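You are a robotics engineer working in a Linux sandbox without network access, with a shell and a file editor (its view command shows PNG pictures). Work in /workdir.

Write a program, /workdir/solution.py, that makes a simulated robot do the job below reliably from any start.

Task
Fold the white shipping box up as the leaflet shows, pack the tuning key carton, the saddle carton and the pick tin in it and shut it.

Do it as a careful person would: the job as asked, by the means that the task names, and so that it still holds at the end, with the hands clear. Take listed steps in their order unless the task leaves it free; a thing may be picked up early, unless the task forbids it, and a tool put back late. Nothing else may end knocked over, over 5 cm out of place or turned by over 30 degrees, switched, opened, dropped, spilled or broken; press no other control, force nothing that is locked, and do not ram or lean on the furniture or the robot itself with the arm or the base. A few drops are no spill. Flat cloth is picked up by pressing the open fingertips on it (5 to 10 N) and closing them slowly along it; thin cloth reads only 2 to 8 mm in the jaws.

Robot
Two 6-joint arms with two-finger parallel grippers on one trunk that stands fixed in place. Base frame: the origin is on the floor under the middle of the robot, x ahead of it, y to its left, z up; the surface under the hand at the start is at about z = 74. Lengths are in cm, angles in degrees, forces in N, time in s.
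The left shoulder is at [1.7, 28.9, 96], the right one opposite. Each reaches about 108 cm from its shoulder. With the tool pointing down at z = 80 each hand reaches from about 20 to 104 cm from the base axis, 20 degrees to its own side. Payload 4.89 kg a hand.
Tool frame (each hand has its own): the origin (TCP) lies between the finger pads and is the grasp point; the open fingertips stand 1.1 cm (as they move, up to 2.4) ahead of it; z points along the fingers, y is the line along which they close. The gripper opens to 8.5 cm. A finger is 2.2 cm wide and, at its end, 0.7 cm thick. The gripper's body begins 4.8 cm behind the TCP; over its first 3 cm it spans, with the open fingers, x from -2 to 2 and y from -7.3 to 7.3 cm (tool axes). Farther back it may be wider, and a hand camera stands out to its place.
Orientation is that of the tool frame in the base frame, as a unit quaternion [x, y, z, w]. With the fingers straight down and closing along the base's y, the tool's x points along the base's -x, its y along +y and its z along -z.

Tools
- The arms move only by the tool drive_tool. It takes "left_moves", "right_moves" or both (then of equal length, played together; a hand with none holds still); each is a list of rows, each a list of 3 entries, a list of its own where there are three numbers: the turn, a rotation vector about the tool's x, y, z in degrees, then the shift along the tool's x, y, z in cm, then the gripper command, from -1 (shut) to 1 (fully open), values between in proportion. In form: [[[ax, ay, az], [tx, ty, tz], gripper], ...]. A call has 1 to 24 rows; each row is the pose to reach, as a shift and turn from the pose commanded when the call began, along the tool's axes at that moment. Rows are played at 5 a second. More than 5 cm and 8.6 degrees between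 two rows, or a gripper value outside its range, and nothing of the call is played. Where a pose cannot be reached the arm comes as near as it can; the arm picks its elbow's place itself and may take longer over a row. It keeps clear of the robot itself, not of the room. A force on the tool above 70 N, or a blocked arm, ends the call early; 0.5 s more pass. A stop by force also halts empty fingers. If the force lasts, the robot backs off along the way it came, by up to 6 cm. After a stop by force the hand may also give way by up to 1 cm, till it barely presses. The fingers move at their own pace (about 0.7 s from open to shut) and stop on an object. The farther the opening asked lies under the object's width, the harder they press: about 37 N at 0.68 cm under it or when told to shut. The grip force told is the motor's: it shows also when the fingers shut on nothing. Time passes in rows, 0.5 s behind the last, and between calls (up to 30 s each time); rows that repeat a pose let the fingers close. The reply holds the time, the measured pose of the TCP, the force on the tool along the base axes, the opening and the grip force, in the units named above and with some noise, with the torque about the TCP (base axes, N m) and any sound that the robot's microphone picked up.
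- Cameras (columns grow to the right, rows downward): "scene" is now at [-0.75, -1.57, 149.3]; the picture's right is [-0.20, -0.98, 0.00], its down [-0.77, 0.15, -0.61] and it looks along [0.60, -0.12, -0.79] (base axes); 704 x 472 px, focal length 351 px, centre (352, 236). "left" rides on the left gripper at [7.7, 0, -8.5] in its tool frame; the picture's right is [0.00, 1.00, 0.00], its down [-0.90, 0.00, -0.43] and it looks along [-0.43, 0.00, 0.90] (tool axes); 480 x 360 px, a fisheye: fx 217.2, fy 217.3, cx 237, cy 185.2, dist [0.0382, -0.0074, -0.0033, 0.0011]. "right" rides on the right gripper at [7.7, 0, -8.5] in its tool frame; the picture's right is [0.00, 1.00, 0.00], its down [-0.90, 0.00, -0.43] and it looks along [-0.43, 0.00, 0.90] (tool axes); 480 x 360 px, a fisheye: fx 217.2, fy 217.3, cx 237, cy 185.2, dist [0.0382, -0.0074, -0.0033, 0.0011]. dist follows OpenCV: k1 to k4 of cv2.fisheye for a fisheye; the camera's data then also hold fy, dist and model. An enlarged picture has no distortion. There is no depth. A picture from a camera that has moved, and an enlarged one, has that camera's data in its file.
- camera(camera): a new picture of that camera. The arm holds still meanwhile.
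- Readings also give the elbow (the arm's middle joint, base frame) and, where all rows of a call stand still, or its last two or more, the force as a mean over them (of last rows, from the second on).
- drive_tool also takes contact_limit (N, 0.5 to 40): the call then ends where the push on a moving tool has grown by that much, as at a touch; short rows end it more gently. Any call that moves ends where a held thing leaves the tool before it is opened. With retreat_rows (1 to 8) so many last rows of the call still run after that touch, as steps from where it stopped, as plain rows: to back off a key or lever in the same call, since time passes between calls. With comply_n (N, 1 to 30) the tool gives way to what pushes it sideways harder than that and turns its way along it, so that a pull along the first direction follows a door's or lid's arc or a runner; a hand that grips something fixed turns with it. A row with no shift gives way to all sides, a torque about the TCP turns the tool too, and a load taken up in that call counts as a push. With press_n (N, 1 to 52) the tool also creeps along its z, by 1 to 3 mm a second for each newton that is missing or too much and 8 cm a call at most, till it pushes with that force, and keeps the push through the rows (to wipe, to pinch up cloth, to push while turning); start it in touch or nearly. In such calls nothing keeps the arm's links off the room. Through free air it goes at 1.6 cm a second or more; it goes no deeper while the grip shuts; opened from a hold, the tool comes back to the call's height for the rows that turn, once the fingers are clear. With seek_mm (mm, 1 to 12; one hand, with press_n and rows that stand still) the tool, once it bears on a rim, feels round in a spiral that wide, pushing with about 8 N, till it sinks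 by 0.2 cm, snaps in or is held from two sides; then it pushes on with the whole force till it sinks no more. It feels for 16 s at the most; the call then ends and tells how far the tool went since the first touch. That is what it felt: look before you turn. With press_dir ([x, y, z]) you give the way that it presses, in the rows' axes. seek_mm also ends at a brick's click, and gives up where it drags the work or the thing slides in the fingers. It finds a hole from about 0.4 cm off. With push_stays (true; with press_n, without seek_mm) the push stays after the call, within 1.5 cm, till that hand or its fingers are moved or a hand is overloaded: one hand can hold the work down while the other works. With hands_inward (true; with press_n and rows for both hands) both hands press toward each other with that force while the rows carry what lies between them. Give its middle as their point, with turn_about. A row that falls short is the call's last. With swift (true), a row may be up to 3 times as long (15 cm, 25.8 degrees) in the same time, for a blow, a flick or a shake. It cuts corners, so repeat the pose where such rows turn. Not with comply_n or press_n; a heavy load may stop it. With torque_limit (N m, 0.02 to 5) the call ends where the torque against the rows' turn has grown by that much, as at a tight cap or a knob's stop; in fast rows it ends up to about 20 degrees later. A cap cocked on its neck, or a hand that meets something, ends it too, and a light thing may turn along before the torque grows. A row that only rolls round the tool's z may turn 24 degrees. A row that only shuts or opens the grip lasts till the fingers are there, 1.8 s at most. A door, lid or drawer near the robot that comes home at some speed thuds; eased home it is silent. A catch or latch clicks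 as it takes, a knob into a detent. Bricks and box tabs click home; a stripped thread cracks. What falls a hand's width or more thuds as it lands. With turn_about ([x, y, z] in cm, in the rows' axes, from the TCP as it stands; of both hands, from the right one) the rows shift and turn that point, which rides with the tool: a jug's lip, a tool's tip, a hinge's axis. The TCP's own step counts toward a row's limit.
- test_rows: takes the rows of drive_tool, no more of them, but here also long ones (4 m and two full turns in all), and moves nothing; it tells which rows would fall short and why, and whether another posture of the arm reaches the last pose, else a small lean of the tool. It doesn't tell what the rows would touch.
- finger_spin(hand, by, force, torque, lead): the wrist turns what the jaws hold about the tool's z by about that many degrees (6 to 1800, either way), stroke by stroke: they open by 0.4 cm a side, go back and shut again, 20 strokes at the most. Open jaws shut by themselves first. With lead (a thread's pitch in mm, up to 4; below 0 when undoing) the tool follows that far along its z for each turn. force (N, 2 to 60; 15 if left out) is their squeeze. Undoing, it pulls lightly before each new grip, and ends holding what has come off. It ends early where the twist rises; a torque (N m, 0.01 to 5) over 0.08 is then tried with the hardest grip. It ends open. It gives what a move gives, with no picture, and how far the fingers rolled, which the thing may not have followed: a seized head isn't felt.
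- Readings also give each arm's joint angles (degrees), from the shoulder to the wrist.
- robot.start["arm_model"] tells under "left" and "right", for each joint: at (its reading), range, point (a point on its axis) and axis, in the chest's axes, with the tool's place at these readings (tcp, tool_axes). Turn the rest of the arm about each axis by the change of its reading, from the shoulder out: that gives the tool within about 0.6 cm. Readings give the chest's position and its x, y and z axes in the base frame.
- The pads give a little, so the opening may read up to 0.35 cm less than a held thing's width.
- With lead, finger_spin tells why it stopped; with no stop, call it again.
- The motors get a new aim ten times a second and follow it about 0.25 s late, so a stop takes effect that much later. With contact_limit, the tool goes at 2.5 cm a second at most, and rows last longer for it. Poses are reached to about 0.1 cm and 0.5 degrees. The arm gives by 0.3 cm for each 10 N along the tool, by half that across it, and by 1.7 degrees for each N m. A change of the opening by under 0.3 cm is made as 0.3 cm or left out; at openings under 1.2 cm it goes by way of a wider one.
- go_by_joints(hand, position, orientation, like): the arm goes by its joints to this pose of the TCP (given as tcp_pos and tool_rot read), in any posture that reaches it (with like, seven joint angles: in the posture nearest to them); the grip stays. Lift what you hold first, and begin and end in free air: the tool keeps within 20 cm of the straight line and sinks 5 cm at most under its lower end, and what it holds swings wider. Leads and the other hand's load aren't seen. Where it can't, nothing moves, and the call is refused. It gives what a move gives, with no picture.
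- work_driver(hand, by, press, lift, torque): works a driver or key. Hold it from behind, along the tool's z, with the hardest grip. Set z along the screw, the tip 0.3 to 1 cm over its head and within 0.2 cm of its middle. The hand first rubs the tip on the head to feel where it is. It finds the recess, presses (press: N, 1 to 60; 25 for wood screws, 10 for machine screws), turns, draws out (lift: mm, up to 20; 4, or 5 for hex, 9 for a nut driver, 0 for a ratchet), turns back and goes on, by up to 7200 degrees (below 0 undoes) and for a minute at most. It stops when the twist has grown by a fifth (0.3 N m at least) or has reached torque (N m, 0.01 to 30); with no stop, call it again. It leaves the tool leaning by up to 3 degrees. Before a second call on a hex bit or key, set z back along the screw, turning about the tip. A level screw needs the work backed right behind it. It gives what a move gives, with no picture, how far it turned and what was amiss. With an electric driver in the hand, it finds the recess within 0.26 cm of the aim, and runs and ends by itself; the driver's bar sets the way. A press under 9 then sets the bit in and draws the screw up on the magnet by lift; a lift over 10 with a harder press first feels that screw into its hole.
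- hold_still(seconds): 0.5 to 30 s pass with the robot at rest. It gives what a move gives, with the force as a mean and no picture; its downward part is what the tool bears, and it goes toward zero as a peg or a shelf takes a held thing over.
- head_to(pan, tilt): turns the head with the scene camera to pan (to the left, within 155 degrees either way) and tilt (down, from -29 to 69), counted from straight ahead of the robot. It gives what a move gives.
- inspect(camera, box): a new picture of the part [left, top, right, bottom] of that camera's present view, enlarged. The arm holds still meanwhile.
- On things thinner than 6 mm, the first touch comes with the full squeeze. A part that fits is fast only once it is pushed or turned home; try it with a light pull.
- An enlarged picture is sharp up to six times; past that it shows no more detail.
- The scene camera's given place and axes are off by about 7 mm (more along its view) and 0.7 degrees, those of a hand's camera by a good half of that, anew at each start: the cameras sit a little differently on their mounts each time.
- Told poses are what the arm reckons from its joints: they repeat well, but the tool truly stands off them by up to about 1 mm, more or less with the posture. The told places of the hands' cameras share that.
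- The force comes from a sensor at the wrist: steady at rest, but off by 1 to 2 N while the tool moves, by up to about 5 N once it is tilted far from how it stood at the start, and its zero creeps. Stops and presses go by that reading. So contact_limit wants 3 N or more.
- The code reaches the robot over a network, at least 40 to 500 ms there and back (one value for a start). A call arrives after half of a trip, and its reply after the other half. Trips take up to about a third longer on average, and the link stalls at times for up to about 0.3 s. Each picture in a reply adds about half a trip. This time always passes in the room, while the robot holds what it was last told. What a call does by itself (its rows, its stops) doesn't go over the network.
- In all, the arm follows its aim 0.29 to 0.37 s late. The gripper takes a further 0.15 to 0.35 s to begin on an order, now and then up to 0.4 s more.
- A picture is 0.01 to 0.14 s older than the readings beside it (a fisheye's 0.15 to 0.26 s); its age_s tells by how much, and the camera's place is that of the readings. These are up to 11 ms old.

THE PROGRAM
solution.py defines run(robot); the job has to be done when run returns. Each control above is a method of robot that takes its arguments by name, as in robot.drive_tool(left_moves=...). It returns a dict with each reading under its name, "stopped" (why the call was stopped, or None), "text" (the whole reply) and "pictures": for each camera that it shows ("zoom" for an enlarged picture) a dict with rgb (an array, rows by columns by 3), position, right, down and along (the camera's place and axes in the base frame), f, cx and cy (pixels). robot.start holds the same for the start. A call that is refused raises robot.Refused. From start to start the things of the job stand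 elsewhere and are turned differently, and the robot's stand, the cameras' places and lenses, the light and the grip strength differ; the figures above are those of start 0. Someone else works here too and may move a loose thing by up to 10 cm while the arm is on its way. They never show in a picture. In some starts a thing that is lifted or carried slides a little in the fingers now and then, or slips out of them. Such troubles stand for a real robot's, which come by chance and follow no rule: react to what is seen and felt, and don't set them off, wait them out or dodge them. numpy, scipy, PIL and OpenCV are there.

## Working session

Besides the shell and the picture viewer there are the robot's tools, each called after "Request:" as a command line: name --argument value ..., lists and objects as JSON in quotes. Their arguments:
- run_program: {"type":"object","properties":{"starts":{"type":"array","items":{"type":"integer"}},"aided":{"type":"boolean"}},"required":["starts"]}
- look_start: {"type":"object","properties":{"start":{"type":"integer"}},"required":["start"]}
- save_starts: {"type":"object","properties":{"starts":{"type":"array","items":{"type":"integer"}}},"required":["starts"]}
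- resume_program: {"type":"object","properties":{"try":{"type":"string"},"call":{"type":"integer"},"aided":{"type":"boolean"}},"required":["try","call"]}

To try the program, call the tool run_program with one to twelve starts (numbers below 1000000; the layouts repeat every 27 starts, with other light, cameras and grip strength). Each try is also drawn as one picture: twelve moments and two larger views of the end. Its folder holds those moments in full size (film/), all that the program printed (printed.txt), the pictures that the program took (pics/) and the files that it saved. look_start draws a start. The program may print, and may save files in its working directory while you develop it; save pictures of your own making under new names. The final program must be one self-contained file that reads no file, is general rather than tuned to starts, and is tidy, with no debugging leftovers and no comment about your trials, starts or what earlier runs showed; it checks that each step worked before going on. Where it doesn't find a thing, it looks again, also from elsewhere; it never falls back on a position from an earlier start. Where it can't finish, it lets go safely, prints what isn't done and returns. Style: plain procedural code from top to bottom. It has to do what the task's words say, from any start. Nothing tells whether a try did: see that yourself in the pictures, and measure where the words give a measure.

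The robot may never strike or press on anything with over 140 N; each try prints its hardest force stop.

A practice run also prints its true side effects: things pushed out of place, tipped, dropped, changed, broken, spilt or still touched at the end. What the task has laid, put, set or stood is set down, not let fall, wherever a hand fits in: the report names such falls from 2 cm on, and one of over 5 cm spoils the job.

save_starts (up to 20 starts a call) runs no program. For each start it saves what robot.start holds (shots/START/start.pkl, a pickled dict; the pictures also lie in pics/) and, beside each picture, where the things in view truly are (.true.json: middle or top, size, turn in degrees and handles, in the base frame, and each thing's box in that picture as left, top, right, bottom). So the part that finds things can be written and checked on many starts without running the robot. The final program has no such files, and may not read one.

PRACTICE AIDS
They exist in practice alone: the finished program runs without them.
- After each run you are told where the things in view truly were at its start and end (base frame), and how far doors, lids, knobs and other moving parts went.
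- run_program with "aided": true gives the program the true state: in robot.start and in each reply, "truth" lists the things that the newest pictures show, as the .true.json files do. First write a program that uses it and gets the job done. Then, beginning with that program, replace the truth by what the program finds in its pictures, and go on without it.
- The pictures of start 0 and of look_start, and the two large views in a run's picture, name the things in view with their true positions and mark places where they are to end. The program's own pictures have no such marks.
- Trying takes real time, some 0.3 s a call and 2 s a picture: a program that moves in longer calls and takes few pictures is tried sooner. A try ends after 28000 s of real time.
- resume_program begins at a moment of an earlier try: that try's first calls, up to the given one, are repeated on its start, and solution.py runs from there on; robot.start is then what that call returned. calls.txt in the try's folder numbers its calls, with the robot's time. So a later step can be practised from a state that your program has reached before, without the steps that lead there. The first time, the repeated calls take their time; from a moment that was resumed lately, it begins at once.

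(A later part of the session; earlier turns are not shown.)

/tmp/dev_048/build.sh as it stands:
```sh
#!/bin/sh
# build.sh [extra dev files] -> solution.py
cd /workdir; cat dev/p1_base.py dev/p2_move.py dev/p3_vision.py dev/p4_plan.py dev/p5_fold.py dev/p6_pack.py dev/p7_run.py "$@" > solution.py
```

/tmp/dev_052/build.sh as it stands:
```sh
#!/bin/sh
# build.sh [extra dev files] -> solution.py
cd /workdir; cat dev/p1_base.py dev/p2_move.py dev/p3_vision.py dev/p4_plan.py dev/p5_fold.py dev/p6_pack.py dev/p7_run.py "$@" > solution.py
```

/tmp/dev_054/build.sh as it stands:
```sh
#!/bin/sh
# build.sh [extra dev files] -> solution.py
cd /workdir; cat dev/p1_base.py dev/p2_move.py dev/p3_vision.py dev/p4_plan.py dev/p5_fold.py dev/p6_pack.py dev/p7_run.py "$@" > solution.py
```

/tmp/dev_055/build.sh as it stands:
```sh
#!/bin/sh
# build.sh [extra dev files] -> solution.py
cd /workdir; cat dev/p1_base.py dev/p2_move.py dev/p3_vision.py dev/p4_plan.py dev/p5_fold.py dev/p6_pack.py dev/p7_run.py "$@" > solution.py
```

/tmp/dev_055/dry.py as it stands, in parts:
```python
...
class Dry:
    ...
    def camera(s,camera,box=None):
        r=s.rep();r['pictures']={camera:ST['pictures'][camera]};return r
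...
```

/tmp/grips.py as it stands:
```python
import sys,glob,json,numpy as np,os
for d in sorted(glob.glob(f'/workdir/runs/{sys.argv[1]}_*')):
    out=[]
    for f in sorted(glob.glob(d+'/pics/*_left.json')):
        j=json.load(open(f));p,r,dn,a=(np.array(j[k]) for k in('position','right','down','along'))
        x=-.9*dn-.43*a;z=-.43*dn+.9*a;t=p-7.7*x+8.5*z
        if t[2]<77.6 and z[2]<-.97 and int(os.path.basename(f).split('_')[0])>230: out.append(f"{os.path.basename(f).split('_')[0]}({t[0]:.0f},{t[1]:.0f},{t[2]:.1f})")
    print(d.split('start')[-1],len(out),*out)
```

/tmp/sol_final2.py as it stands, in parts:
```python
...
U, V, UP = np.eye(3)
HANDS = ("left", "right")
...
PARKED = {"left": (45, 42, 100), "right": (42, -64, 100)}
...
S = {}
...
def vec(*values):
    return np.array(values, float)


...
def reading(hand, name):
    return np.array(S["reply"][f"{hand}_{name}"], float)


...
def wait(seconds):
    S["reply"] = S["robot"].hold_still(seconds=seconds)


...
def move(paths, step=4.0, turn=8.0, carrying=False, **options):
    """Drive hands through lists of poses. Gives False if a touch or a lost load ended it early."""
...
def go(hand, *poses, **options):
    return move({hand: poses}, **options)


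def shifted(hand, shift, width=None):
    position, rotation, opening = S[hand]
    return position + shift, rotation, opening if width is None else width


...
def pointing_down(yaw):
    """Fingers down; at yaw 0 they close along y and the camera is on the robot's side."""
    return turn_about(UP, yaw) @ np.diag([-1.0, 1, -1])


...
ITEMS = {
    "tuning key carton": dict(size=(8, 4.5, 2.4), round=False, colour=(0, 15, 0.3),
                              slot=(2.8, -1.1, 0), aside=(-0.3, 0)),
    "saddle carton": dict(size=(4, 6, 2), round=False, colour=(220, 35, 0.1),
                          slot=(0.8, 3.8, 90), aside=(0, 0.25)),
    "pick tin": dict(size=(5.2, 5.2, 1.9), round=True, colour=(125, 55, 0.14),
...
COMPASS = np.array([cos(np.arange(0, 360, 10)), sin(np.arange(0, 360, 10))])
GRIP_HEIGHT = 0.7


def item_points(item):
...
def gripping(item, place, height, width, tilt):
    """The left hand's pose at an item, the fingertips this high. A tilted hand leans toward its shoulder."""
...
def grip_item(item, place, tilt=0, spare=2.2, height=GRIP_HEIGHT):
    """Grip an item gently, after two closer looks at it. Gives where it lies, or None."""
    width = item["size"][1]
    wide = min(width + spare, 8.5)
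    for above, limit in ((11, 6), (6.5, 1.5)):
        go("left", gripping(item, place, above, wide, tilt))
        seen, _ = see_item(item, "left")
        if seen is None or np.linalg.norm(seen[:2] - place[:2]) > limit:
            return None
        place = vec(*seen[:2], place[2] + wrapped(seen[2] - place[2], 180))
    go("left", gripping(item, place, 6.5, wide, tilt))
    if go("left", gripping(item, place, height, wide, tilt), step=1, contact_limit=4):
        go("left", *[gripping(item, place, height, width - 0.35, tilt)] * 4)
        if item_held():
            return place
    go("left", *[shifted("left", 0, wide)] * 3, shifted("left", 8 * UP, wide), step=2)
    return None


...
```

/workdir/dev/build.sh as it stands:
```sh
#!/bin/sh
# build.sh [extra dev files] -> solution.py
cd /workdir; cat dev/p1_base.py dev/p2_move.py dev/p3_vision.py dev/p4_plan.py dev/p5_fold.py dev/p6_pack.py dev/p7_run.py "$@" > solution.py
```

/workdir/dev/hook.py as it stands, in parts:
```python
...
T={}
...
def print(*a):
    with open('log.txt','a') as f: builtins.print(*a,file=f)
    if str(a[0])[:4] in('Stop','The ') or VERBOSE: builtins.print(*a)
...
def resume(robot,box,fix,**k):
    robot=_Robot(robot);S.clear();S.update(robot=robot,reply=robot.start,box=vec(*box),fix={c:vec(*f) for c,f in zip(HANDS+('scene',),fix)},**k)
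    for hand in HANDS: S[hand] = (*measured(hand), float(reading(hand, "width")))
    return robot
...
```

Request:
resume_program --try "060_start2060" --call 381

```text
start 2060: the program ran to its end; ended at 663 s after 7 calls; force stops 0; side effects: none; picture: runs/063_start2060/film.png
truly, at the start (base frame, cm): white shipping box middle [68.1, -27.9, 74.1], turned 179.0 degrees; tuning key carton middle [50.2, -2.0, 75.2], turned 162.0 degrees; white shipping box inside top [68.1, -28.0, 74.3], turned 179.0 degrees; saddle carton middle [66.7, -1.0, 75.0], turned -142.0 degrees; pick tin middle [91.9, -2.4, 74.9], turned -28.0 degrees; folded yellow t-shirt middle [60.2, 20.5, 77.1], turned -89.0 degrees; white shipping box right lid wing middle [58.0, -48.1, 74.1], turned to 0.0 degrees (shut 90.0, open 0.0); white shipping box right back ear middle [57.1, -37.9, 74.1], turned to 0.0 degrees (shut 90.0, open 0.0); folded yellow t-shirt middle [60.5, 20.9, 75.0], turned -91.0 degrees; white shipping box lid middle [67.7, -48.0, 74.1], turned to 0.0 degrees (shut 90.0, open 0.0); white shipping box back wall middle [67.9, -38.2, 74.1], turned to -0.0 degrees (shut 90.0, open 0.0); black power plug middle [59.4, -60.8, 74.6], turned -90.0 degrees; white shipping box right side middle [57.3, -27.7, 74.1], turned to -0.0 degrees (shut 90.0, open 0.0); white shipping box lid flap middle [67.5, -57.3, 74.1], turned to 0.0 degrees (shut 90.0, open 0.0); black power plug middle [59.4, -64.4, 74.6], turned -90.0 degrees; white shipping box left lid wing middle [77.4, -48.5, 74.1], turned to 0.0 degrees (shut 90.0, open 0.0)
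truly, at the end (base frame, cm): white shipping box middle [53.8, -18.1, 74.1], turned 178.0 degrees; tuning key carton middle [51.0, -16.9, 75.5], turned 178.0 degrees; white shipping box inside top [53.8, -18.3, 74.3], turned 178.0 degrees; saddle carton middle [66.8, -0.9, 75.0], turned -141.0 degrees; pick tin middle [91.9, -2.4, 74.9], turned -28.0 degrees; white shipping box wall top middle [54.1, -10.8, 79.5], turned to 87.1 degrees (shut 90.0, open 0.0); white shipping box front wall middle [54.1, -10.4, 76.8], turned to 89.5 degrees (shut 90.0, open 0.0); white shipping box inner wall middle [54.1, -11.2, 76.9], turned to 92.1 degrees (shut 90.0, open 0.0); white shipping box left side middle [61.9, -18.4, 76.8], turned to 90.5 degrees (shut 90.0, open 0.0); folded yellow t-shirt middle [60.2, 20.5, 77.1], turned -89.0 degrees; folded yellow t-shirt middle [60.5, 20.9, 75.0], turned -91.0 degrees; white shipping box left back ear middle [58.8, -25.8, 76.8], turned to 86.7 degrees (shut 90.0, open 0.0); white shipping box right side middle [45.7, -17.8, 76.8], turned to 89.7 degrees (shut 90.0, open 0.0); white shipping box lid flap middle [53.0, -40.7, 88.8], turned to 53.6 degrees (shut 90.0, open 0.0); black power plug middle [59.4, -64.4, 74.6], turned -90.0 degrees; black power plug middle [59.4, -60.8, 74.6], turned -90.0 degrees
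truly, parts that move: white shipping box right lid wing turns from 90 (shut) to 0 (open) degrees: 0 at the start, 0 to 0 on the way, 0 at the end; white shipping box right back ear turns from 90 (shut) to 0 (open) degrees: 0 at the start, 0 to 0 on the way, 0 at the end; white shipping box lid turns from 90 (shut) to 0 (open) degrees: 0 at the start, 0 to 0 on the way, 0 at the end; white shipping box back wall turns from 90 (shut) to 0 (open) degrees: -0 at the start, -0 to 36.7 on the way, 36.7 at the end; white shipping box right side turns from 90 (shut) to 0 (open) degrees: -0 at the start, -0 to 89.7 on the way, 89.7 at the end; white shipping box lid flap turns from 90 (shut) to 0 (open) degrees: 0 at the start, 0 to 53.6 on the way, 53.6 at the end; white shipping box left lid wing turns from 90 (shut) to 0 (open) degrees: 0 at the start, 0 to 0 on the way, 0 at the end; white shipping box front wall turns from 90 (shut) to 0 (open) degrees: 89.5 at the start, 89.5 to 89.5 on the way, 89.5 at the end
open z 76.58 w 8.25 f 0.0 None
gripped z 76.62 w 5.92 f 19.1 None
lift True z 83.57 w 5.92 f 19.3 None
carry True z 83.6 w 5.92 f 18.6 None
down True z 76.64 w 5.92 f 20.0 None
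```

```bash
cd /workdir; dev/build.sh; cmp solution.py /tmp/sol_final2.py && echo restored
```

```text
restored
```

```bash
cd /workdir
cat > dev/e.py <<'EOF'

VERBOSE=True
def run(robot):
    robot=resume(robot,(54.0,-18.0,178),np.zeros((3,6)))
    def say(t): print(t,'w',reading('left','width'),'f',reading('left','gripper_force'),S['reply'].get('stopped'),*[l for l in S['reply']['text'].split('\n') if 'sound' in l.lower() or 'heard' in l.lower()])
    def squeeze(ws):
        for w in ws:
            go('left',*[shifted('left',0,w)]*4);wait(.5);say(f'ask {w}')
    squeeze([5.3,4.95,4.6,4.0,3.0,0]);wait(5);robot.camera(camera='left')
    go('left',*[shifted('left',0,7.5)]*5,shifted('left',10*UP,7.5),step=2)
    k=ITEMS['tuning key carton'];p=vec(51.0,-16.9,178)
    go('left',gripping(k,p,10,5.9,0));go('left',gripping(k,p,1.0,5.9,0),step=1,contact_limit=4)
    squeeze([4.15,3.8,3.45]);wait(5);robot.camera(camera='left')
    go('left',*[shifted('left',0,5.9)]*5,shifted('left',10*UP,5.9),step=2)
EOF
dev/build.sh dev/hook.py dev/e.py
```

```text
(no output)
```

Request:
resume_program --try "060_start2060" --call 381

```text
start 2060: the program ran to its end; ended at 701 s after 26 calls; force stops 0; side effects: none; picture: runs/064_start2060/film.png
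truly, at the start (base frame, cm): white shipping box middle [68.1, -27.9, 74.1], turned 179.0 degrees; tuning key carton middle [50.2, -2.0, 75.2], turned 162.0 degrees; white shipping box inside top [68.1, -28.0, 74.3], turned 179.0 degrees; saddle carton middle [66.7, -1.0, 75.0], turned -142.0 degrees; pick tin middle [91.9, -2.4, 74.9], turned -28.0 degrees; folded yellow t-shirt middle [60.2, 20.5, 77.1], turned -89.0 degrees; white shipping box right lid wing middle [58.0, -48.1, 74.1], turned to 0.0 degrees (shut 90.0, open 0.0); white shipping box right back ear middle [57.1, -37.9, 74.1], turned to 0.0 degrees (shut 90.0, open 0.0); folded yellow t-shirt middle [60.5, 20.9, 75.0], turned -91.0 degrees; white shipping box lid middle [67.7, -48.0, 74.1], turned to 0.0 degrees (shut 90.0, open 0.0); white shipping box back wall middle [67.9, -38.2, 74.1], turned to -0.0 degrees (shut 90.0, open 0.0); black power plug middle [59.4, -60.8, 74.6], turned -90.0 degrees; white shipping box right side middle [57.3, -27.7, 74.1], turned to -0.0 degrees (shut 90.0, open 0.0); white shipping box lid flap middle [67.5, -57.3, 74.1], turned to 0.0 degrees (shut 90.0, open 0.0); black power plug middle [59.4, -64.4, 74.6], turned -90.0 degrees; white shipping box left lid wing middle [77.4, -48.5, 74.1], turned to 0.0 degrees (shut 90.0, open 0.0)
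truly, at the end (base frame, cm): white shipping box middle [53.8, -18.2, 74.1], turned 178.0 degrees; tuning key carton middle [51.0, -16.9, 75.5], turned 178.0 degrees; white shipping box inside top [53.8, -18.3, 74.3], turned 178.0 degrees; saddle carton middle [66.8, -0.9, 75.0], turned -141.0 degrees; pick tin middle [91.9, -2.4, 74.9], turned -28.0 degrees; white shipping box wall top middle [54.1, -10.8, 79.5], turned to 87.1 degrees (shut 90.0, open 0.0); white shipping box right side middle [45.7, -17.9, 76.8], turned to 89.7 degrees (shut 90.0, open 0.0); white shipping box inner wall middle [54.0, -11.2, 76.9], turned to 92.1 degrees (shut 90.0, open 0.0); white shipping box front wall middle [54.1, -10.5, 76.8], turned to 89.5 degrees (shut 90.0, open 0.0); white shipping box right back ear middle [48.3, -25.5, 76.8], turned to 85.7 degrees (shut 90.0, open 0.0); white shipping box left side middle [61.9, -18.4, 76.8], turned to 90.5 degrees (shut 90.0, open 0.0); white shipping box left back ear middle [58.8, -25.8, 76.8], turned to 86.7 degrees (shut 90.0, open 0.0); white shipping box back wall middle [53.5, -27.9, 75.7], turned to 36.7 degrees (shut 90.0, open 0.0); white shipping box right lid wing middle [45.5, -34.2, 83.7], turned to 88.7 degrees (shut 90.0, open 0.0); white shipping box lid middle [53.2, -35.5, 82.0], turned to 3.8 degrees (shut 90.0, open 0.0); white shipping box left lid wing middle [61.0, -34.7, 83.7], turned to 89.3 degrees (shut 90.0, open 0.0)
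truly, parts that move: white shipping box right lid wing turns from 90 (shut) to 0 (open) degrees: 0 at the start, 0 to 88.7 on the way, 88.7 at the end; white shipping box right back ear turns from 90 (shut) to 0 (open) degrees: 0 at the start, 0 to 85.7 on the way, 85.7 at the end; white shipping box lid turns from 90 (shut) to 0 (open) degrees: 0 at the start, 0 to 3.9 on the way, 3.8 at the end; white shipping box back wall turns from 90 (shut) to 0 (open) degrees: -0 at the start, -0 to 36.7 on the way, 36.7 at the end; white shipping box right side turns from 90 (shut) to 0 (open) degrees: -0 at the start, -0 to 89.7 on the way, 89.7 at the end; white shipping box lid flap turns from 90 (shut) to 0 (open) degrees: 0 at the start, 0 to 53.6 on the way, 53.6 at the end; white shipping box left lid wing turns from 90 (shut) to 0 (open) degrees: 0 at the start, 0 to 89.3 on the way, 89.3 at the end; white shipping box front wall turns from 90 (shut) to 0 (open) degrees: 89.5 at the start, 89.5 to 89.5 on the way, 89.5 at the end
ask 5.3 w 5.92 f 14.4 None
ask 4.95 w 5.89 f 23.3 None
ask 4.6 w 5.89 f 23.9 None
ask 4.0 w 5.89 f 23.7 None
ask 3.0 w 5.89 f 23.4 None
ask 0 w 5.89 f 23.3 None
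ask 4.15 w 4.5 f 7.4 None
ask 3.8 w 4.43 f 15.8 None
ask 3.45 w 4.43 f 24.0 None
```

```bash
cd /workdir; dev/build.sh; cmp solution.py /tmp/sol_final2.py && echo restored; cat runs/064_start2060/log.txt
```

```text
restored
ask 5.3 w 5.92 f 14.4 None
ask 4.95 w 5.89 f 23.3 None
ask 4.6 w 5.89 f 23.9 None
ask 4.0 w 5.89 f 23.7 None
ask 3.0 w 5.89 f 23.4 None
ask 0 w 5.89 f 23.3 None
ask 4.15 w 4.5 f 7.4 None
ask 3.8 w 4.43 f 15.8 None
ask 3.45 w 4.43 f 24.0 None
```

```bash
cd /workdir; for d in runs/05[45]_*; do echo $(basename $d) $(grep -h "in hand.*w=5.9" $d/log.txt | sed 's/.*f=//' | sort -n | tail -1) / $(grep -h "in hand.*w=5.[12]" $d/log.txt | sed 's/.*f=//' | sort -n | tail -1) $(grep -c fetch $d/log.txt); done
cat > dev/e.py <<'EOF'

VERBOSE=True
def run(robot):
    robot=resume(robot,(54.0,-18.0,178),np.zeros((3,6)))
    move({hand: [shifted(hand, UP * max(0, 100 - S[hand][0][2])), (vec(*PARKED[hand]), pointing_down(0), 8.5)] for hand in HANDS})
    robot.camera(camera='scene')
    for n,k in ITEMS.items():
        if n not in T: continue
        p=vec(*T[n]['centre'][:2],T[n]['yaw']+(90 if 'saddle' in n else 0));w=k['size'][1]
        if p[0]>86: continue
        go('left',gripping(k,p,12,8.2,0));go('left',gripping(k,p,.7,8.2,0),step=1,contact_limit=4)
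        out=[]
        for ask in (w-.35,w-.7,0):
            go('left',*[shifted('left',0,ask)]*4);wait(.5);out.append(f"{reading('left','width')}/{reading('left','gripper_force')}")
        wait(5);print(n[:6],*out)
        go('left',*[shifted('left',0,8.2)]*5,shifted('left',14*UP,8.2),step=2)
EOF
dev/build.sh dev/hook.py dev/e.py
```

```text
054_start108 11.6 / 0
054_start110 / 20.6 1
054_start116 9.0 / 1
054_start118 7.9 / 17.7 0
054_start125 8.8 / 1
054_start126 / 1
054_start127 13.2 / 17.0 0
054_start129 7.2 / 17.0 1
054_start130 9.7 / 20.7 0
054_start131 7.5 / 17.5 1
054_start132 12.3 / 17.6 0
054_start133 9.6 / 18.2 1
055_start163 / 18.4 0
055_start165 7.9 / 17.2 1
055_start166 6.0 / 0
055_start167 10.1 / 20.5 1
055_start168 / 0
055_start169 9.9 / 18.9 0
055_start171 / 17.3 1
055_start173 12.7 / 0
055_start174 / 18.1 0
055_start175 / 17.9 0
055_start176 / 21.0 1
055_start177 / 1
```

Request:
run_program --starts '[127,132,173,108,166]' --aided true

```text
start 127: the program ran to its end; ended at 84 s after 32 calls; force stops 0; side effects: none; picture: runs/065_start127/film.png
truly, at the start (base frame, cm): white shipping box middle [61.4, -8.5, 74.1], turned 179.0 degrees; tuning key carton middle [74.6, 21.7, 75.2], turned -102.0 degrees; white shipping box inside top [61.4, -8.7, 74.3], turned 179.0 degrees; saddle carton middle [43.8, 9.9, 75.0], turned 65.0 degrees; pick tin middle [55.0, 15.8, 74.9], turned -12.0 degrees; white shipping box lid middle [61.1, -28.6, 74.1], turned to 0.0 degrees (shut 90.0, open 0.0); white shipping box left lid wing middle [70.8, -29.1, 74.1], turned to 0.0 degrees (shut 90.0, open 0.0); white shipping box lid flap middle [60.9, -38.0, 74.1], turned to 0.0 degrees (shut 90.0, open 0.0); white shipping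 box back wall middle [61.2, -18.8, 74.1], turned to -0.0 degrees (shut 90.0, open 0.0); white shipping box right lid wing middle [51.4, -28.8, 74.1], turned to 0.0 degrees (shut 90.0, open 0.0); white shipping box left back ear middle [72.0, -18.9, 74.1], turned to 0.0 degrees (shut 90.0, open 0.0); white shipping box right back ear middle [50.4, -18.6, 74.1], turned to 0.0 degrees (shut 90.0, open 0.0); folded yellow t-shirt middle [55.2, 35.5, 77.1], turned -89.0 degrees; box leaflet middle [87.9, -18.7, 87.3], turned -90.0 degrees; black power lead middle [65.0, -47.6, 74.3]; black power plug middle [54.4, -45.8, 74.6], turned -90.0 degrees
truly, at the end (base frame, cm): white shipping box middle [61.4, -8.5, 74.1], turned 179.0 degrees; tuning key carton middle [74.6, 21.7, 75.2], turned -102.0 degrees; white shipping box inside top [61.4, -8.7, 74.3], turned 179.0 degrees; saddle carton middle [43.8, 9.9, 75.0], turned 65.0 degrees; pick tin middle [55.0, 15.8, 75.0], turned -12.0 degrees; white shipping box inner wall middle [61.7, 7.8, 74.1], turned to -0.0 degrees (shut 90.0, open 0.0); white shipping box wall top middle [61.6, 4.8, 74.1], turned to -0.0 degrees (shut 90.0, open 0.0); white shipping box right front ear middle [50.8, 1.9, 74.1], turned to -0.0 degrees (shut 90.0, open 0.0); white shipping box front wall middle [61.6, 1.8, 74.1], turned to -0.0 degrees (shut 90.0, open 0.0); folded yellow t-shirt middle [55.2, 35.5, 77.1], turned -89.0 degrees; folded yellow t-shirt middle [55.5, 36.0, 75.0], turned -91.0 degrees; white shipping box left front ear middle [72.4, 1.6, 74.1], turned to -0.0 degrees (shut 90.0, open 0.0); black power plug middle [54.5, -63.0, 74.6], turned -90.0 degrees; black power plug middle [54.5, -59.4, 74.6], turned -90.0 degrees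; black power plug middle [54.4, -56.2, 74.6], turned -90.0 degrees; white shipping box right side middle [50.6, -8.3, 74.1], turned to -0.0 degrees (shut 90.0, open 0.0)
truly, parts that move: white shipping box lid turns from 90 (shut) to 0 (open) degrees: 0 at the start, 0 to 0 on the way, 0 at the end; white shipping box left lid wing turns from 90 (shut) to 0 (open) degrees: 0 at the start, 0 to 0 on the way, 0 at the end; white shipping box lid flap turns from 90 (shut) to 0 (open) degrees: 0 at the start, 0 to 0 on the way, 0 at the end; white shipping box back wall turns from 90 (shut) to 0 (open) degrees: -0 at the start, -0 to -0 on the way, -0 at the end; white shipping box right lid wing turns from 90 (shut) to 0 (open) degrees: 0 at the start, 0 to 0 on the way, 0 at the end; white shipping box left back ear turns from 90 (shut) to 0 (open) degrees: 0 at the start, 0 to 0 on the way, 0 at the end; white shipping box right back ear turns from 90 (shut) to 0 (open) degrees: 0 at the start, 0 to 0 on the way, 0 at the end; white shipping box inner wall turns from 90 (shut) to 0 (open) degrees: -0 at the start, -0 to -0 on the way, -0 at the end
tuning 4.45/16.7 4.41/34.6 4.41/35.8
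saddle 5.93/12.4 5.89/33.7 5.89/33.8
pick t 5.17/18.7 5.17/36.6 5.17/36.2

start 132: the program ran to its end; ended at 59 s after 22 calls; force stops 0; side effects: none; picture: runs/065_start132/film.png
truly, at the start (base frame, cm): white shipping box middle [59.7, -2.9, 74.1], turned -158.0 degrees; tuning key carton middle [71.1, 22.4, 75.2], turned 134.0 degrees; white shipping box inside top [59.8, -3.0, 74.3], turned -158.0 degrees; saddle carton middle [55.3, 22.9, 75.0], turned -41.0 degrees; pick tin middle [88.8, 18.0, 74.9], turned 92.0 degrees; white shipping box right back ear middle [53.6, -16.4, 74.1], turned to 0.0 degrees (shut 90.0, open 0.0); folded yellow t-shirt middle [65.2, 40.5, 77.1], turned -89.0 degrees; white shipping box right side middle [49.7, -6.9, 74.1], turned to -0.0 degrees (shut 90.0, open 0.0); white shipping box back wall middle [63.6, -12.4, 74.1], turned to -0.0 degrees (shut 90.0, open 0.0); white shipping box right lid wing middle [58.5, -25.5, 74.1], turned to 0.0 degrees (shut 90.0, open 0.0); folded yellow t-shirt middle [65.5, 40.9, 75.0], turned -91.0 degrees; white shipping box lid middle [67.3, -21.5, 74.1], turned to 0.0 degrees (shut 90.0, open 0.0); white shipping box right front ear middle [45.9, 2.6, 74.1], turned to -0.0 degrees (shut 90.0, open 0.0); white shipping box left back ear middle [73.6, -8.3, 74.1], turned to 0.0 degrees (shut 90.0, open 0.0); white shipping box front wall middle [55.8, 6.7, 74.1], turned to -0.0 degrees (shut 90.0, open 0.0); white shipping box left side middle [69.8, 1.2, 74.1], turned to -0.0 degrees (shut 90.0, open 0.0)
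truly, at the end (base frame, cm): white shipping box middle [59.7, -2.9, 74.1], turned -158.0 degrees; tuning key carton middle [71.1, 22.4, 75.2], turned 134.0 degrees; white shipping box inside top [59.8, -3.0, 74.3], turned -158.0 degrees; saddle carton middle [55.3, 22.9, 75.0], turned -41.0 degrees; pick tin middle [88.8, 18.0, 74.9], turned 92.0 degrees; white shipping box inner wall middle [53.6, 12.2, 74.1], turned to -0.0 degrees (shut 90.0, open 0.0); white shipping box wall top middle [54.7, 9.5, 74.1], turned to -0.0 degrees (shut 90.0, open 0.0); white shipping box left front ear middle [65.9, 10.7, 74.1], turned to -0.0 degrees (shut 90.0, open 0.0); white shipping box front wall middle [55.8, 6.7, 74.1], turned to -0.0 degrees (shut 90.0, open 0.0); folded yellow t-shirt middle [65.2, 40.5, 77.1], turned -89.0 degrees; folded yellow t-shirt middle [65.5, 40.9, 75.0], turned -91.0 degrees; white shipping box right front ear middle [45.9, 2.6, 74.1], turned to -0.0 degrees (shut 90.0, open 0.0); white shipping box left side middle [69.8, 1.2, 74.1], turned to -0.0 degrees (shut 90.0, open 0.0); black power plug middle [64.4, -58.0, 74.6], turned -90.0 degrees; white shipping box right side middle [49.7, -6.9, 74.1], turned to -0.0 degrees (shut 90.0, open 0.0); black power plug middle [64.4, -54.4, 74.6], turned -90.0 degrees
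truly, parts that move: white shipping box right back ear turns from 90 (shut) to 0 (open) degrees: 0 at the start, 0 to 0 on the way, 0 at the end; white shipping box right side turns from 90 (shut) to 0 (open) degrees: -0 at the start, -0 to -0 on the way, -0 at the end; white shipping box back wall turns from 90 (shut) to 0 (open) degrees: -0 at the start, -0 to -0 on the way, -0 at the end; white shipping box right lid wing turns from 90 (shut) to 0 (open) degrees: 0 at the start, 0 to 0 on the way, 0 at the end; white shipping box lid turns from 90 (shut) to 0 (open) degrees: 0 at the start, 0 to 0 on the way, 0 at the end; white shipping box right front ear turns from 90 (shut) to 0 (open) degrees: -0 at the start, -0 to -0 on the way, -0 at the end; white shipping box left back ear turns from 90 (shut) to 0 (open) degrees: 0 at the start, 0 to 0 on the way, 0 at the end; white shipping box front wall turns from 90 (shut) to 0 (open) degrees: -0 at the start, -0 to -0 on the way, -0 at the end
tuning 4.45/13.2 4.39/32.4 4.39/33.0
saddle 5.92/12.1 5.88/25.6 5.88/34.5

start 173: the program ran to its end; ended at 89 s after 32 calls; force stops 0; side effects: none; picture: runs/065_start173/film.png
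truly, at the start (base frame, cm): white shipping box middle [53.8, -26.1, 74.1], turned 172.0 degrees; tuning key carton middle [43.4, -5.8, 75.2], turned -64.0 degrees; white shipping box inside top [53.8, -26.2, 74.3], turned 172.0 degrees; saddle carton middle [78.2, -5.7, 75.0], turned -2.0 degrees; pick tin middle [68.8, 0.3, 74.9], turned 97.0 degrees; white shipping box left lid wing middle [60.8, -47.6, 74.1], turned to 0.0 degrees (shut 90.0, open 0.0); white shipping box left back ear middle [63.2, -37.7, 74.1], turned to 0.0 degrees (shut 90.0, open 0.0); white shipping box lid middle [51.2, -46.0, 74.1], turned to 0.0 degrees (shut 90.0, open 0.0); white shipping box back wall middle [52.5, -36.3, 74.1], turned to -0.0 degrees (shut 90.0, open 0.0); white shipping box lid flap middle [50.0, -55.3, 74.1], turned to 0.0 degrees (shut 90.0, open 0.0); folded yellow t-shirt middle [55.2, 20.5, 77.1], turned -89.0 degrees; black power plug middle [54.4, -60.8, 74.6], turned -90.0 degrees; white shipping box left side middle [64.6, -27.5, 74.1], turned to -0.0 degrees (shut 90.0, open 0.0); white shipping box right lid wing middle [41.5, -45.1, 74.1], turned to 0.0 degrees (shut 90.0, open 0.0); folded yellow t-shirt middle [55.5, 20.9, 75.0], turned -91.0 degrees; black power lead middle [64.9, -62.6, 74.3]
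truly, at the end (base frame, cm): white shipping box middle [53.8, -26.1, 74.1], turned 172.0 degrees; tuning key carton middle [43.4, -5.8, 75.2], turned -64.0 degrees; white shipping box inside top [53.8, -26.2, 74.3], turned 172.0 degrees; saddle carton middle [78.2, -5.7, 75.0], turned -2.0 degrees; pick tin middle [68.7, 0.3, 75.0], turned 98.0 degrees; white shipping box inner wall middle [56.0, -10.0, 74.1], turned to -0.0 degrees (shut 90.0, open 0.0); white shipping box left front ear middle [65.9, -17.3, 74.1], turned to -0.0 degrees (shut 90.0, open 0.0); white shipping box wall top middle [55.6, -12.9, 74.1], turned to -0.0 degrees (shut 90.0, open 0.0); white shipping box front wall middle [55.2, -15.8, 74.1], turned to -0.0 degrees (shut 90.0, open 0.0); folded yellow t-shirt middle [55.2, 20.5, 77.1], turned -89.0 degrees; black power plug middle [54.4, -64.4, 74.6], turned -90.0 degrees; white shipping box lid flap middle [50.0, -55.3, 74.1], turned to 0.0 degrees (shut 90.0, open 0.0); black power plug middle [54.4, -60.8, 74.6], turned -90.0 degrees; black power plug middle [54.4, -67.6, 74.6], turned -90.0 degrees; black power plug middle [54.4, -71.2, 74.6], turned -90.0 degrees; folded yellow t-shirt middle [55.5, 20.9, 75.0], turned -91.0 degrees
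truly, parts that move: white shipping box left lid wing turns from 90 (shut) to 0 (open) degrees: 0 at the start, 0 to 0 on the way, 0 at the end; white shipping box left back ear turns from 90 (shut) to 0 (open) degrees: 0 at the start, 0 to 0 on the way, 0 at the end; white shipping box lid turns from 90 (shut) to 0 (open) degrees: 0 at the start, 0 to 0 on the way, 0 at the end; white shipping box back wall turns from 90 (shut) to 0 (open) degrees: -0 at the start, -0 to -0 on the way, -0 at the end; white shipping box lid flap turns from 90 (shut) to 0 (open) degrees: 0 at the start, 0 to 0 on the way, 0 at the end; white shipping box left side turns from 90 (shut) to 0 (open) degrees: -0 at the start, -0 to -0 on the way, -0 at the end; white shipping box right lid wing turns from 90 (shut) to 0 (open) degrees: 0 at the start, 0 to 0 on the way, 0 at the end; white shipping box right front ear turns from 90 (shut) to 0 (open) degrees: -0 at the start, -0 to -0 on the way, -0 at the end
tuning 4.43/15.2 4.4/33.2 4.4/33.3
saddle 5.95/11.6 5.89/32.1 5.89/32.3
pick t 5.12/17.0 5.12/28.2 5.12/35.5

start 108: the program ran to its end; ended at 85 s after 32 calls; force stops 0; side effects: none; picture: runs/065_start108/film.png
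truly, at the start (base frame, cm): white shipping box middle [58.6, -21.7, 74.1], turned 139.0 degrees; tuning key carton middle [64.3, 5.0, 75.2], turned -39.0 degrees; white shipping box inside top [58.5, -21.9, 74.3], turned 139.0 degrees; saddle carton middle [49.3, 3.9, 75.0], turned 115.0 degrees; pick tin middle [78.4, 16.5, 74.9], turned -131.0 degrees; folded yellow t-shirt middle [55.2, 30.5, 77.1], turned -89.0 degrees; folded yellow t-shirt middle [55.5, 30.9, 75.0], turned -91.0 degrees; white shipping box left back ear middle [60.0, -36.6, 74.1], turned to 0.0 degrees (shut 90.0, open 0.0); white shipping box left side middle [66.8, -28.8, 74.1], turned to -0.0 degrees (shut 90.0, open 0.0); white shipping box back wall middle [51.8, -29.5, 74.1], turned to -0.0 degrees (shut 90.0, open 0.0); white shipping box left lid wing middle [52.6, -43.6, 74.1], turned to 0.0 degrees (shut 90.0, open 0.0); white shipping box left front ear middle [73.4, -21.0, 74.1], turned to -0.0 degrees (shut 90.0, open 0.0); black power lead middle [64.9, -52.6, 74.3]; black power plug middle [54.4, -50.8, 74.6], turned -90.0 degrees; white shipping box lid middle [45.4, -37.0, 74.1], turned to 0.0 degrees (shut 90.0, open 0.0); white shipping box right front ear middle [57.1, -6.9, 74.1], turned to -0.0 degrees (shut 90.0, open 0.0)
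truly, at the end (base frame, cm): white shipping box middle [58.6, -21.7, 74.1], turned 139.0 degrees; tuning key carton middle [64.3, 5.0, 75.2], turned -39.0 degrees; white shipping box inside top [58.5, -21.9, 74.3], turned 139.0 degrees; saddle carton middle [54.3, 10.3, 75.0], turned 115.0 degrees; pick tin middle [78.4, 16.5, 75.0], turned -131.0 degrees; black power plug middle [54.4, -64.4, 74.6], turned -90.0 degrees; black power plug middle [54.4, -61.2, 74.6], turned -90.0 degrees; black power plug middle [54.4, -68.0, 74.6], turned -90.0 degrees; black power plug middle [54.4, -57.6, 74.6], turned -90.0 degrees; black power plug middle [54.4, -54.4, 74.6], turned -90.0 degrees; folded yellow t-shirt middle [55.2, 30.5, 77.1], turned -89.0 degrees; black power plug middle [54.4, -50.8, 74.6], turned -90.0 degrees; folded yellow t-shirt middle [55.5, 30.9, 75.0], turned -91.0 degrees; white shipping box inner wall middle [69.2, -9.4, 74.1], turned to -0.0 degrees (shut 90.0, open 0.0); white shipping box lid flap middle [39.3, -44.0, 74.1], turned to 0.0 degrees (shut 90.0, open 0.0); box leaflet middle [89.7, -15.0, 87.3], turned -91.0 degrees
truly, parts that move: white shipping box left back ear turns from 90 (shut) to 0 (open) degrees: 0 at the start, 0 to 0 on the way, 0 at the end; white shipping box left side turns from 90 (shut) to 0 (open) degrees: -0 at the start, -0 to -0 on the way, -0 at the end; white shipping box back wall turns from 90 (shut) to 0 (open) degrees: -0 at the start, -0 to -0 on the way, -0 at the end; white shipping box left lid wing turns from 90 (shut) to 0 (open) degrees: 0 at the start, 0 to 0 on the way, 0 at the end; white shipping box left front ear turns from 90 (shut) to 0 (open) degrees: -0 at the start, -0 to -0 on the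 way, -0 at the end; white shipping box lid turns from 90 (shut) to 0 (open) degrees: 0 at the start, 0 to 0 on the way, 0 at the end; white shipping box right front ear turns from 90 (shut) to 0 (open) degrees: -0 at the start, -0 to -0 on the way, -0 at the end; white shipping box lid flap turns from 90 (shut) to 0 (open) degrees: 0 at the start, 0 to 0 on the way, 0 at the end
tuning 4.44/13.4 4.36/23.0 4.28/35.2
saddle 5.68/0.1 5.36/0.1 0.0/31.2
pick t 5.16/17.4 5.16/30.5 5.16/37.9

start 166: the program ran to its end; ended at 82 s after 32 calls; force stops 0; side effects: none; picture: runs/065_start166/film.png
truly, at the start (base frame, cm): white shipping box middle [52.2, -14.4, 74.1], turned -150.0 degrees; tuning key carton middle [54.5, 11.6, 75.2], turned 115.0 degrees; white shipping box inside top [52.3, -14.5, 74.3], turned -150.0 degrees; saddle carton middle [65.2, 10.1, 75.0], turned -106.0 degrees; pick tin middle [74.4, 11.3, 74.9], turned -135.0 degrees; folded yellow t-shirt middle [55.2, 30.5, 77.1], turned -89.0 degrees; folded yellow t-shirt middle [55.5, 30.9, 75.0], turned -91.0 degrees; white shipping box left front ear middle [56.4, -0.1, 74.1], turned to -0.0 degrees (shut 90.0, open 0.0); white shipping box back wall middle [57.3, -23.3, 74.1], turned to -0.0 degrees (shut 90.0, open 0.0); white shipping box left back ear middle [66.7, -17.9, 74.1], turned to 0.0 degrees (shut 90.0, open 0.0); white shipping box lid middle [62.2, -31.8, 74.1], turned to 0.0 degrees (shut 90.0, open 0.0); white shipping box inner wall middle [44.1, -0.3, 74.1], turned to -0.0 degrees (shut 90.0, open 0.0); white shipping box right back ear middle [47.9, -28.6, 74.1], turned to 0.0 degrees (shut 90.0, open 0.0); white shipping box left lid wing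 middle [70.8, -27.3, 74.1], turned to 0.0 degrees (shut 90.0, open 0.0); white shipping box wall top middle [45.6, -2.8, 74.1], turned to -0.0 degrees (shut 90.0, open 0.0); white shipping box left side middle [61.6, -9.0, 74.1], turned to -0.0 degrees (shut 90.0, open 0.0)
truly, at the end (base frame, cm): white shipping box middle [52.2, -14.4, 74.1], turned -150.0 degrees; tuning key carton middle [54.4, 11.6, 75.2], turned 115.0 degrees; white shipping box inside top [52.3, -14.5, 74.3], turned -150.0 degrees; saddle carton middle [65.2, 10.0, 75.0], turned -106.0 degrees; pick tin middle [74.3, 11.2, 75.0], turned -135.0 degrees; white shipping box left front ear middle [56.4, -0.1, 74.1], turned to -0.0 degrees (shut 90.0, open 0.0); black power plug middle [54.4, -64.4, 74.6], turned -90.0 degrees; black power plug middle [54.4, -61.2, 74.6], turned -90.0 degrees; black power plug middle [54.4, -68.0, 74.6], turned -90.0 degrees; black power plug middle [54.4, -57.6, 74.6], turned -90.0 degrees; white shipping box left side middle [61.6, -9.0, 74.1], turned to -0.0 degrees (shut 90.0, open 0.0); black power plug middle [54.4, -54.4, 74.6], turned -90.0 degrees; folded yellow t-shirt middle [55.2, 30.5, 77.1], turned -89.0 degrees; black power plug middle [54.4, -50.8, 74.6], turned -90.0 degrees; folded yellow t-shirt middle [55.5, 30.9, 75.0], turned -91.0 degrees; box leaflet middle [86.5, -18.3, 87.3], turned -86.0 degrees
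truly, parts that move: white shipping box left front ear turns from 90 (shut) to 0 (open) degrees: -0 at the start, -0 to -0 on the way, -0 at the end; white shipping box back wall turns from 90 (shut) to 0 (open) degrees: -0 at the start, -0 to -0 on the way, -0 at the end; white shipping box left back ear turns from 90 (shut) to 0 (open) degrees: 0 at the start, 0 to 0 on the way, 0 at the end; white shipping box lid turns from 90 (shut) to 0 (open) degrees: 0 at the start, 0 to 0 on the way, 0 at the end; white shipping box inner wall turns from 90 (shut) to 0 (open) degrees: -0 at the start, -0 to -0 on the way, -0 at the end; white shipping box right back ear turns from 90 (shut) to 0 (open) degrees: 0 at the start, 0 to 0 on the way, 0 at the end; white shipping box left lid wing turns from 90 (shut) to 0 (open) degrees: 0 at the start, 0 to 0 on the way, 0 at the end; white shipping box wall top turns from 90 (shut) to 0 (open) degrees: -0 at the start, -0 to -0 on the way, -0 at the end
tuning 4.48/8.1 4.44/15.3 4.44/26.4
saddle 5.95/7.5 5.92/14.9 5.88/26.2
pick t 5.11/18.3 5.11/18.0 5.11/27.0
```

```bash
cd /workdir; dev/build.sh; cmp solution.py /tmp/sol_final2.py && echo restored
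```

```text
restored
```

```bash
cd /workdir; python3 - <<'EOF'
p='dev/p6_pack.py';s=open(p).read()
old='''        go("left", *[gripping(item, place, height, width - 0.35, tilt)] * 4)
'''
new='''        for squeeze in (0.5, 0.9):
            go("left", *[gripping(item, place, height, width - squeeze, tilt)] * 4)
            if reading("left", "gripper_force") > GRIP_FORCE:
                break
'''
assert old in s
s=s.replace(old,new).replace("GRIP_HEIGHT = 0.7\n","GRIP_HEIGHT = 0.7\nGRIP_FORCE = 16\n").replace('"""Grip an item gently, after','"""Grip an item just firmly enough, after')
open(p,'w').write(s)
EOF
dev/build.sh; cp solution.py /tmp/sol_final3.py; diff /tmp/sol_final2.py solution.py; awk 'length>120' solution.py
```

```text
1035a1036
> GRIP_FORCE = 16
1132c1133
<     """Grip an item gently, after two closer looks at it. Gives where it lies, or None."""
---
>     """Grip an item just firmly enough, after two closer looks at it. Gives where it lies, or None."""
1143c1144,1147
<         go("left", *[gripping(item, place, height, width - 0.35, tilt)] * 4)
---
>         for squeeze in (0.5, 0.9):
>             go("left", *[gripping(item, place, height, width - squeeze, tilt)] * 4)
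>             if reading("left", "gripper_force") > GRIP_FORCE:
>                 break
```

Request:
run_program --starts '[2032,2060]'

```text
start 2032: the program ran to its end; ended at 842 s after 457 calls; force stops 0; side effects: none; picture: runs/066_start2032/film.png
truly, at the start (base frame, cm): white shipping box middle [60.6, -22.8, 74.1], turned -174.0 degrees; tuning key carton middle [49.1, -1.2, 75.2], turned -155.0 degrees; white shipping box inside top [60.6, -23.0, 74.3], turned -174.0 degrees; saddle carton middle [62.8, 2.1, 75.0], turned -17.0 degrees; pick tin middle [73.2, -0.6, 74.9], turned 91.0 degrees; white shipping box back wall middle [61.7, -33.1, 74.1], turned to -0.0 degrees (shut 90.0, open 0.0); white shipping box lid middle [62.7, -42.8, 74.1], turned to 0.0 degrees (shut 90.0, open 0.0); folded yellow t-shirt middle [55.2, 20.5, 77.1], turned -89.0 degrees; white shipping box right back ear middle [50.9, -34.1, 74.1], turned to 0.0 degrees (shut 90.0, open 0.0); white shipping box right lid wing middle [53.1, -44.2, 74.1], turned to 0.0 degrees (shut 90.0, open 0.0); folded yellow t-shirt middle [55.5, 21.0, 75.0], turned -91.0 degrees; white shipping box left back ear middle [72.4, -31.9, 74.1], turned to 0.0 degrees (shut 90.0, open 0.0); white shipping box left lid wing middle [72.4, -42.1, 74.1], turned to 0.0 degrees (shut 90.0, open 0.0); white shipping box lid flap middle [63.7, -52.1, 74.1], turned to 0.0 degrees (shut 90.0, open 0.0); white shipping box right side middle [49.9, -23.9, 74.1], turned to -0.0 degrees (shut 90.0, open 0.0); white shipping box left side middle [71.4, -21.7, 74.1], turned to -0.0 degrees (shut 90.0, open 0.0)
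truly, at the end (base frame, cm): white shipping box lid middle [53.9, -18.0, 79.6], turned to 90.9 degrees (shut 90.0, open 0.0); white shipping box right lid wing middle [46.2, -17.2, 77.6], turned to 89.4 degrees (shut 90.0, open 0.0); white shipping box wall top middle [54.2, -9.9, 79.5], turned to 85.6 degrees (shut 90.0, open 0.0); white shipping box right side middle [45.8, -16.9, 76.8], turned to 89.9 degrees (shut 90.0, open 0.0); white shipping box lid flap middle [54.2, -10.7, 77.6], turned to 88.6 degrees (shut 90.0, open 0.0); white shipping box inner wall middle [54.2, -10.3, 76.9], turned to 93.6 degrees (shut 90.0, open 0.0); white shipping box front wall middle [54.3, -9.6, 76.8], turned to 89.5 degrees (shut 90.0, open 0.0); white shipping box back wall middle [53.5, -25.0, 76.8], turned to 87.5 degrees (shut 90.0, open 0.0); white shipping box left side middle [62.0, -17.6, 76.8], turned to 90.2 degrees (shut 90.0, open 0.0); black power plug middle [54.5, -64.4, 74.6], turned -90.0 degrees; black power plug middle [54.5, -60.8, 74.6], turned -90.0 degrees; black power plug middle [54.5, -67.6, 74.6], turned -90.0 degrees; black power plug middle [54.5, -71.2, 74.6], turned -90.0 degrees; black power plug middle [54.5, -74.4, 74.6], turned -90.0 degrees; black power plug middle [54.5, -78.0, 74.6], turned -90.0 degrees; black power lead middle [65.0, -62.6, 74.3]
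truly, parts that move: white shipping box back wall turns from 90 (shut) to 0 (open) degrees: -0 at the start, -0 to 90.5 on the way, 87.5 at the end; white shipping box lid turns from 90 (shut) to 0 (open) degrees: 0 at the start, -3.9 to 90.9 on the way, 90.9 at the end; white shipping box right back ear turns from 90 (shut) to 0 (open) degrees: 0 at the start, -48.2 to 146.9 on the way, 89.5 at the end; white shipping box right lid wing turns from 90 (shut) to 0 (open) degrees: 0 at the start, 0 to 151.4 on the way, 89.4 at the end; white shipping box left back ear turns from 90 (shut) to 0 (open) degrees: 0 at the start, -49.5 to 148.1 on the way, 89.5 at the end; white shipping box left lid wing turns from 90 (shut) to 0 (open) degrees: 0 at the start, 0 to 150.7 on the way, 89 at the end; white shipping box lid flap turns from 90 (shut) to 0 (open) degrees: 0 at the start, -32.9 to 98.8 on the way, 88.6 at the end; white shipping box right side turns from 90 (shut) to 0 (open) degrees: -0 at the start, -0 to 151.8 on the way, 89.9 at the end
The box is folded, packed and shut.

start 2060: the program ran to its end; ended at 879 s after 538 calls; force stops 0; side effects: none; picture: runs/066_start2060/film.png
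truly, at the start (base frame, cm): white shipping box middle [68.1, -27.9, 74.1], turned 179.0 degrees; tuning key carton middle [50.2, -2.0, 75.2], turned 162.0 degrees; white shipping box inside top [68.1, -28.0, 74.3], turned 179.0 degrees; saddle carton middle [66.7, -1.0, 75.0], turned -142.0 degrees; pick tin middle [91.9, -2.4, 74.9], turned -28.0 degrees; folded yellow t-shirt middle [60.2, 20.5, 77.1], turned -89.0 degrees; white shipping box right lid wing middle [58.0, -48.1, 74.1], turned to 0.0 degrees (shut 90.0, open 0.0); white shipping box right back ear middle [57.1, -37.9, 74.1], turned to 0.0 degrees (shut 90.0, open 0.0); folded yellow t-shirt middle [60.5, 20.9, 75.0], turned -91.0 degrees; white shipping box lid middle [67.7, -48.0, 74.1], turned to 0.0 degrees (shut 90.0, open 0.0); white shipping box back wall middle [67.9, -38.2, 74.1], turned to -0.0 degrees (shut 90.0, open 0.0); black power plug middle [59.4, -60.8, 74.6], turned -90.0 degrees; white shipping box right side middle [57.3, -27.7, 74.1], turned to -0.0 degrees (shut 90.0, open 0.0); white shipping box lid flap middle [67.5, -57.3, 74.1], turned to 0.0 degrees (shut 90.0, open 0.0); black power plug middle [59.4, -64.4, 74.6], turned -90.0 degrees; white shipping box left lid wing middle [77.4, -48.5, 74.1], turned to 0.0 degrees (shut 90.0, open 0.0)
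truly, at the end (base frame, cm): white shipping box middle [53.9, -17.5, 74.1], turned 179.0 degrees; tuning key carton middle [51.3, -16.1, 75.5], turned 178.0 degrees; white shipping box inside top [53.9, -17.7, 74.3], turned 179.0 degrees; saddle carton middle [53.1, -21.8, 75.3], turned -2.0 degrees; pick tin middle [58.3, -16.9, 75.3], turned -24.0 degrees; white shipping box lid flap middle [53.7, -27.2, 93.3], turned to 62.7 degrees (shut 90.0, open 0.0); white shipping box right lid wing middle [46.0, -26.8, 85.5], turned to 88.2 degrees (shut 90.0, open 0.0); white shipping box lid middle [53.7, -29.0, 85.1], turned to 43.2 degrees (shut 90.0, open 0.0); white shipping box left lid wing middle [61.5, -27.2, 85.5], turned to 88.3 degrees (shut 90.0, open 0.0); white shipping box wall top middle [54.1, -10.2, 79.5], turned to 88.4 degrees (shut 90.0, open 0.0); white shipping box right side middle [45.8, -17.4, 76.8], turned to 90.0 degrees (shut 90.0, open 0.0); white shipping box right back ear middle [48.6, -24.9, 76.8], turned to 86.9 degrees (shut 90.0, open 0.0); white shipping box inner wall middle [54.1, -10.5, 76.9], turned to 90.9 degrees (shut 90.0, open 0.0); white shipping box front wall middle [54.1, -9.8, 76.8], turned to 89.5 degrees (shut 90.0, open 0.0); white shipping box back wall middle [53.7, -27.0, 76.1], turned to 45.7 degrees (shut 90.0, open 0.0); white shipping box left back ear middle [59.0, -25.1, 76.8], turned to 86.8 degrees (shut 90.0, open 0.0)
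truly, parts that move: white shipping box right lid wing turns from 90 (shut) to 0 (open) degrees: 0 at the start, 0 to 150.1 on the way, 88.2 at the end; white shipping box right back ear turns from 90 (shut) to 0 (open) degrees: 0 at the start, -50.3 to 147.7 on the way, 86.9 at the end; white shipping box lid turns from 90 (shut) to 0 (open) degrees: 0 at the start, -0.9 to 79.9 on the way, 43.2 at the end; white shipping box back wall turns from 90 (shut) to 0 (open) degrees: -0 at the start, -0 to 90.5 on the way, 45.7 at the end; white shipping box right side turns from 90 (shut) to 0 (open) degrees: -0 at the start, -0 to 152.3 on the way, 90 at the end; white shipping box lid flap turns from 90 (shut) to 0 (open) degrees: 0 at the start, -31 to 108.2 on the way, 62.7 at the end; white shipping box left lid wing turns from 90 (shut) to 0 (open) degrees: 0 at the start, 0 to 150.2 on the way, 88.3 at the end; white shipping box inner wall turns from 90 (shut) to 0 (open) degrees: -0 at the start, -0 to 109.4 on the way, 90.9 at the end
Stopped: the lid does not stay down. Not done: shut the box.
```

```bash
cd /workdir; python3 /tmp/grips.py 066
```

```text
2032 3 346(49,-1,77.0) 391(63,2,76.6) 436(73,-1,76.9)
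2060 3 389(50,-2,76.9) 435(67,-1,76.6) 500(81,2,76.8)
```

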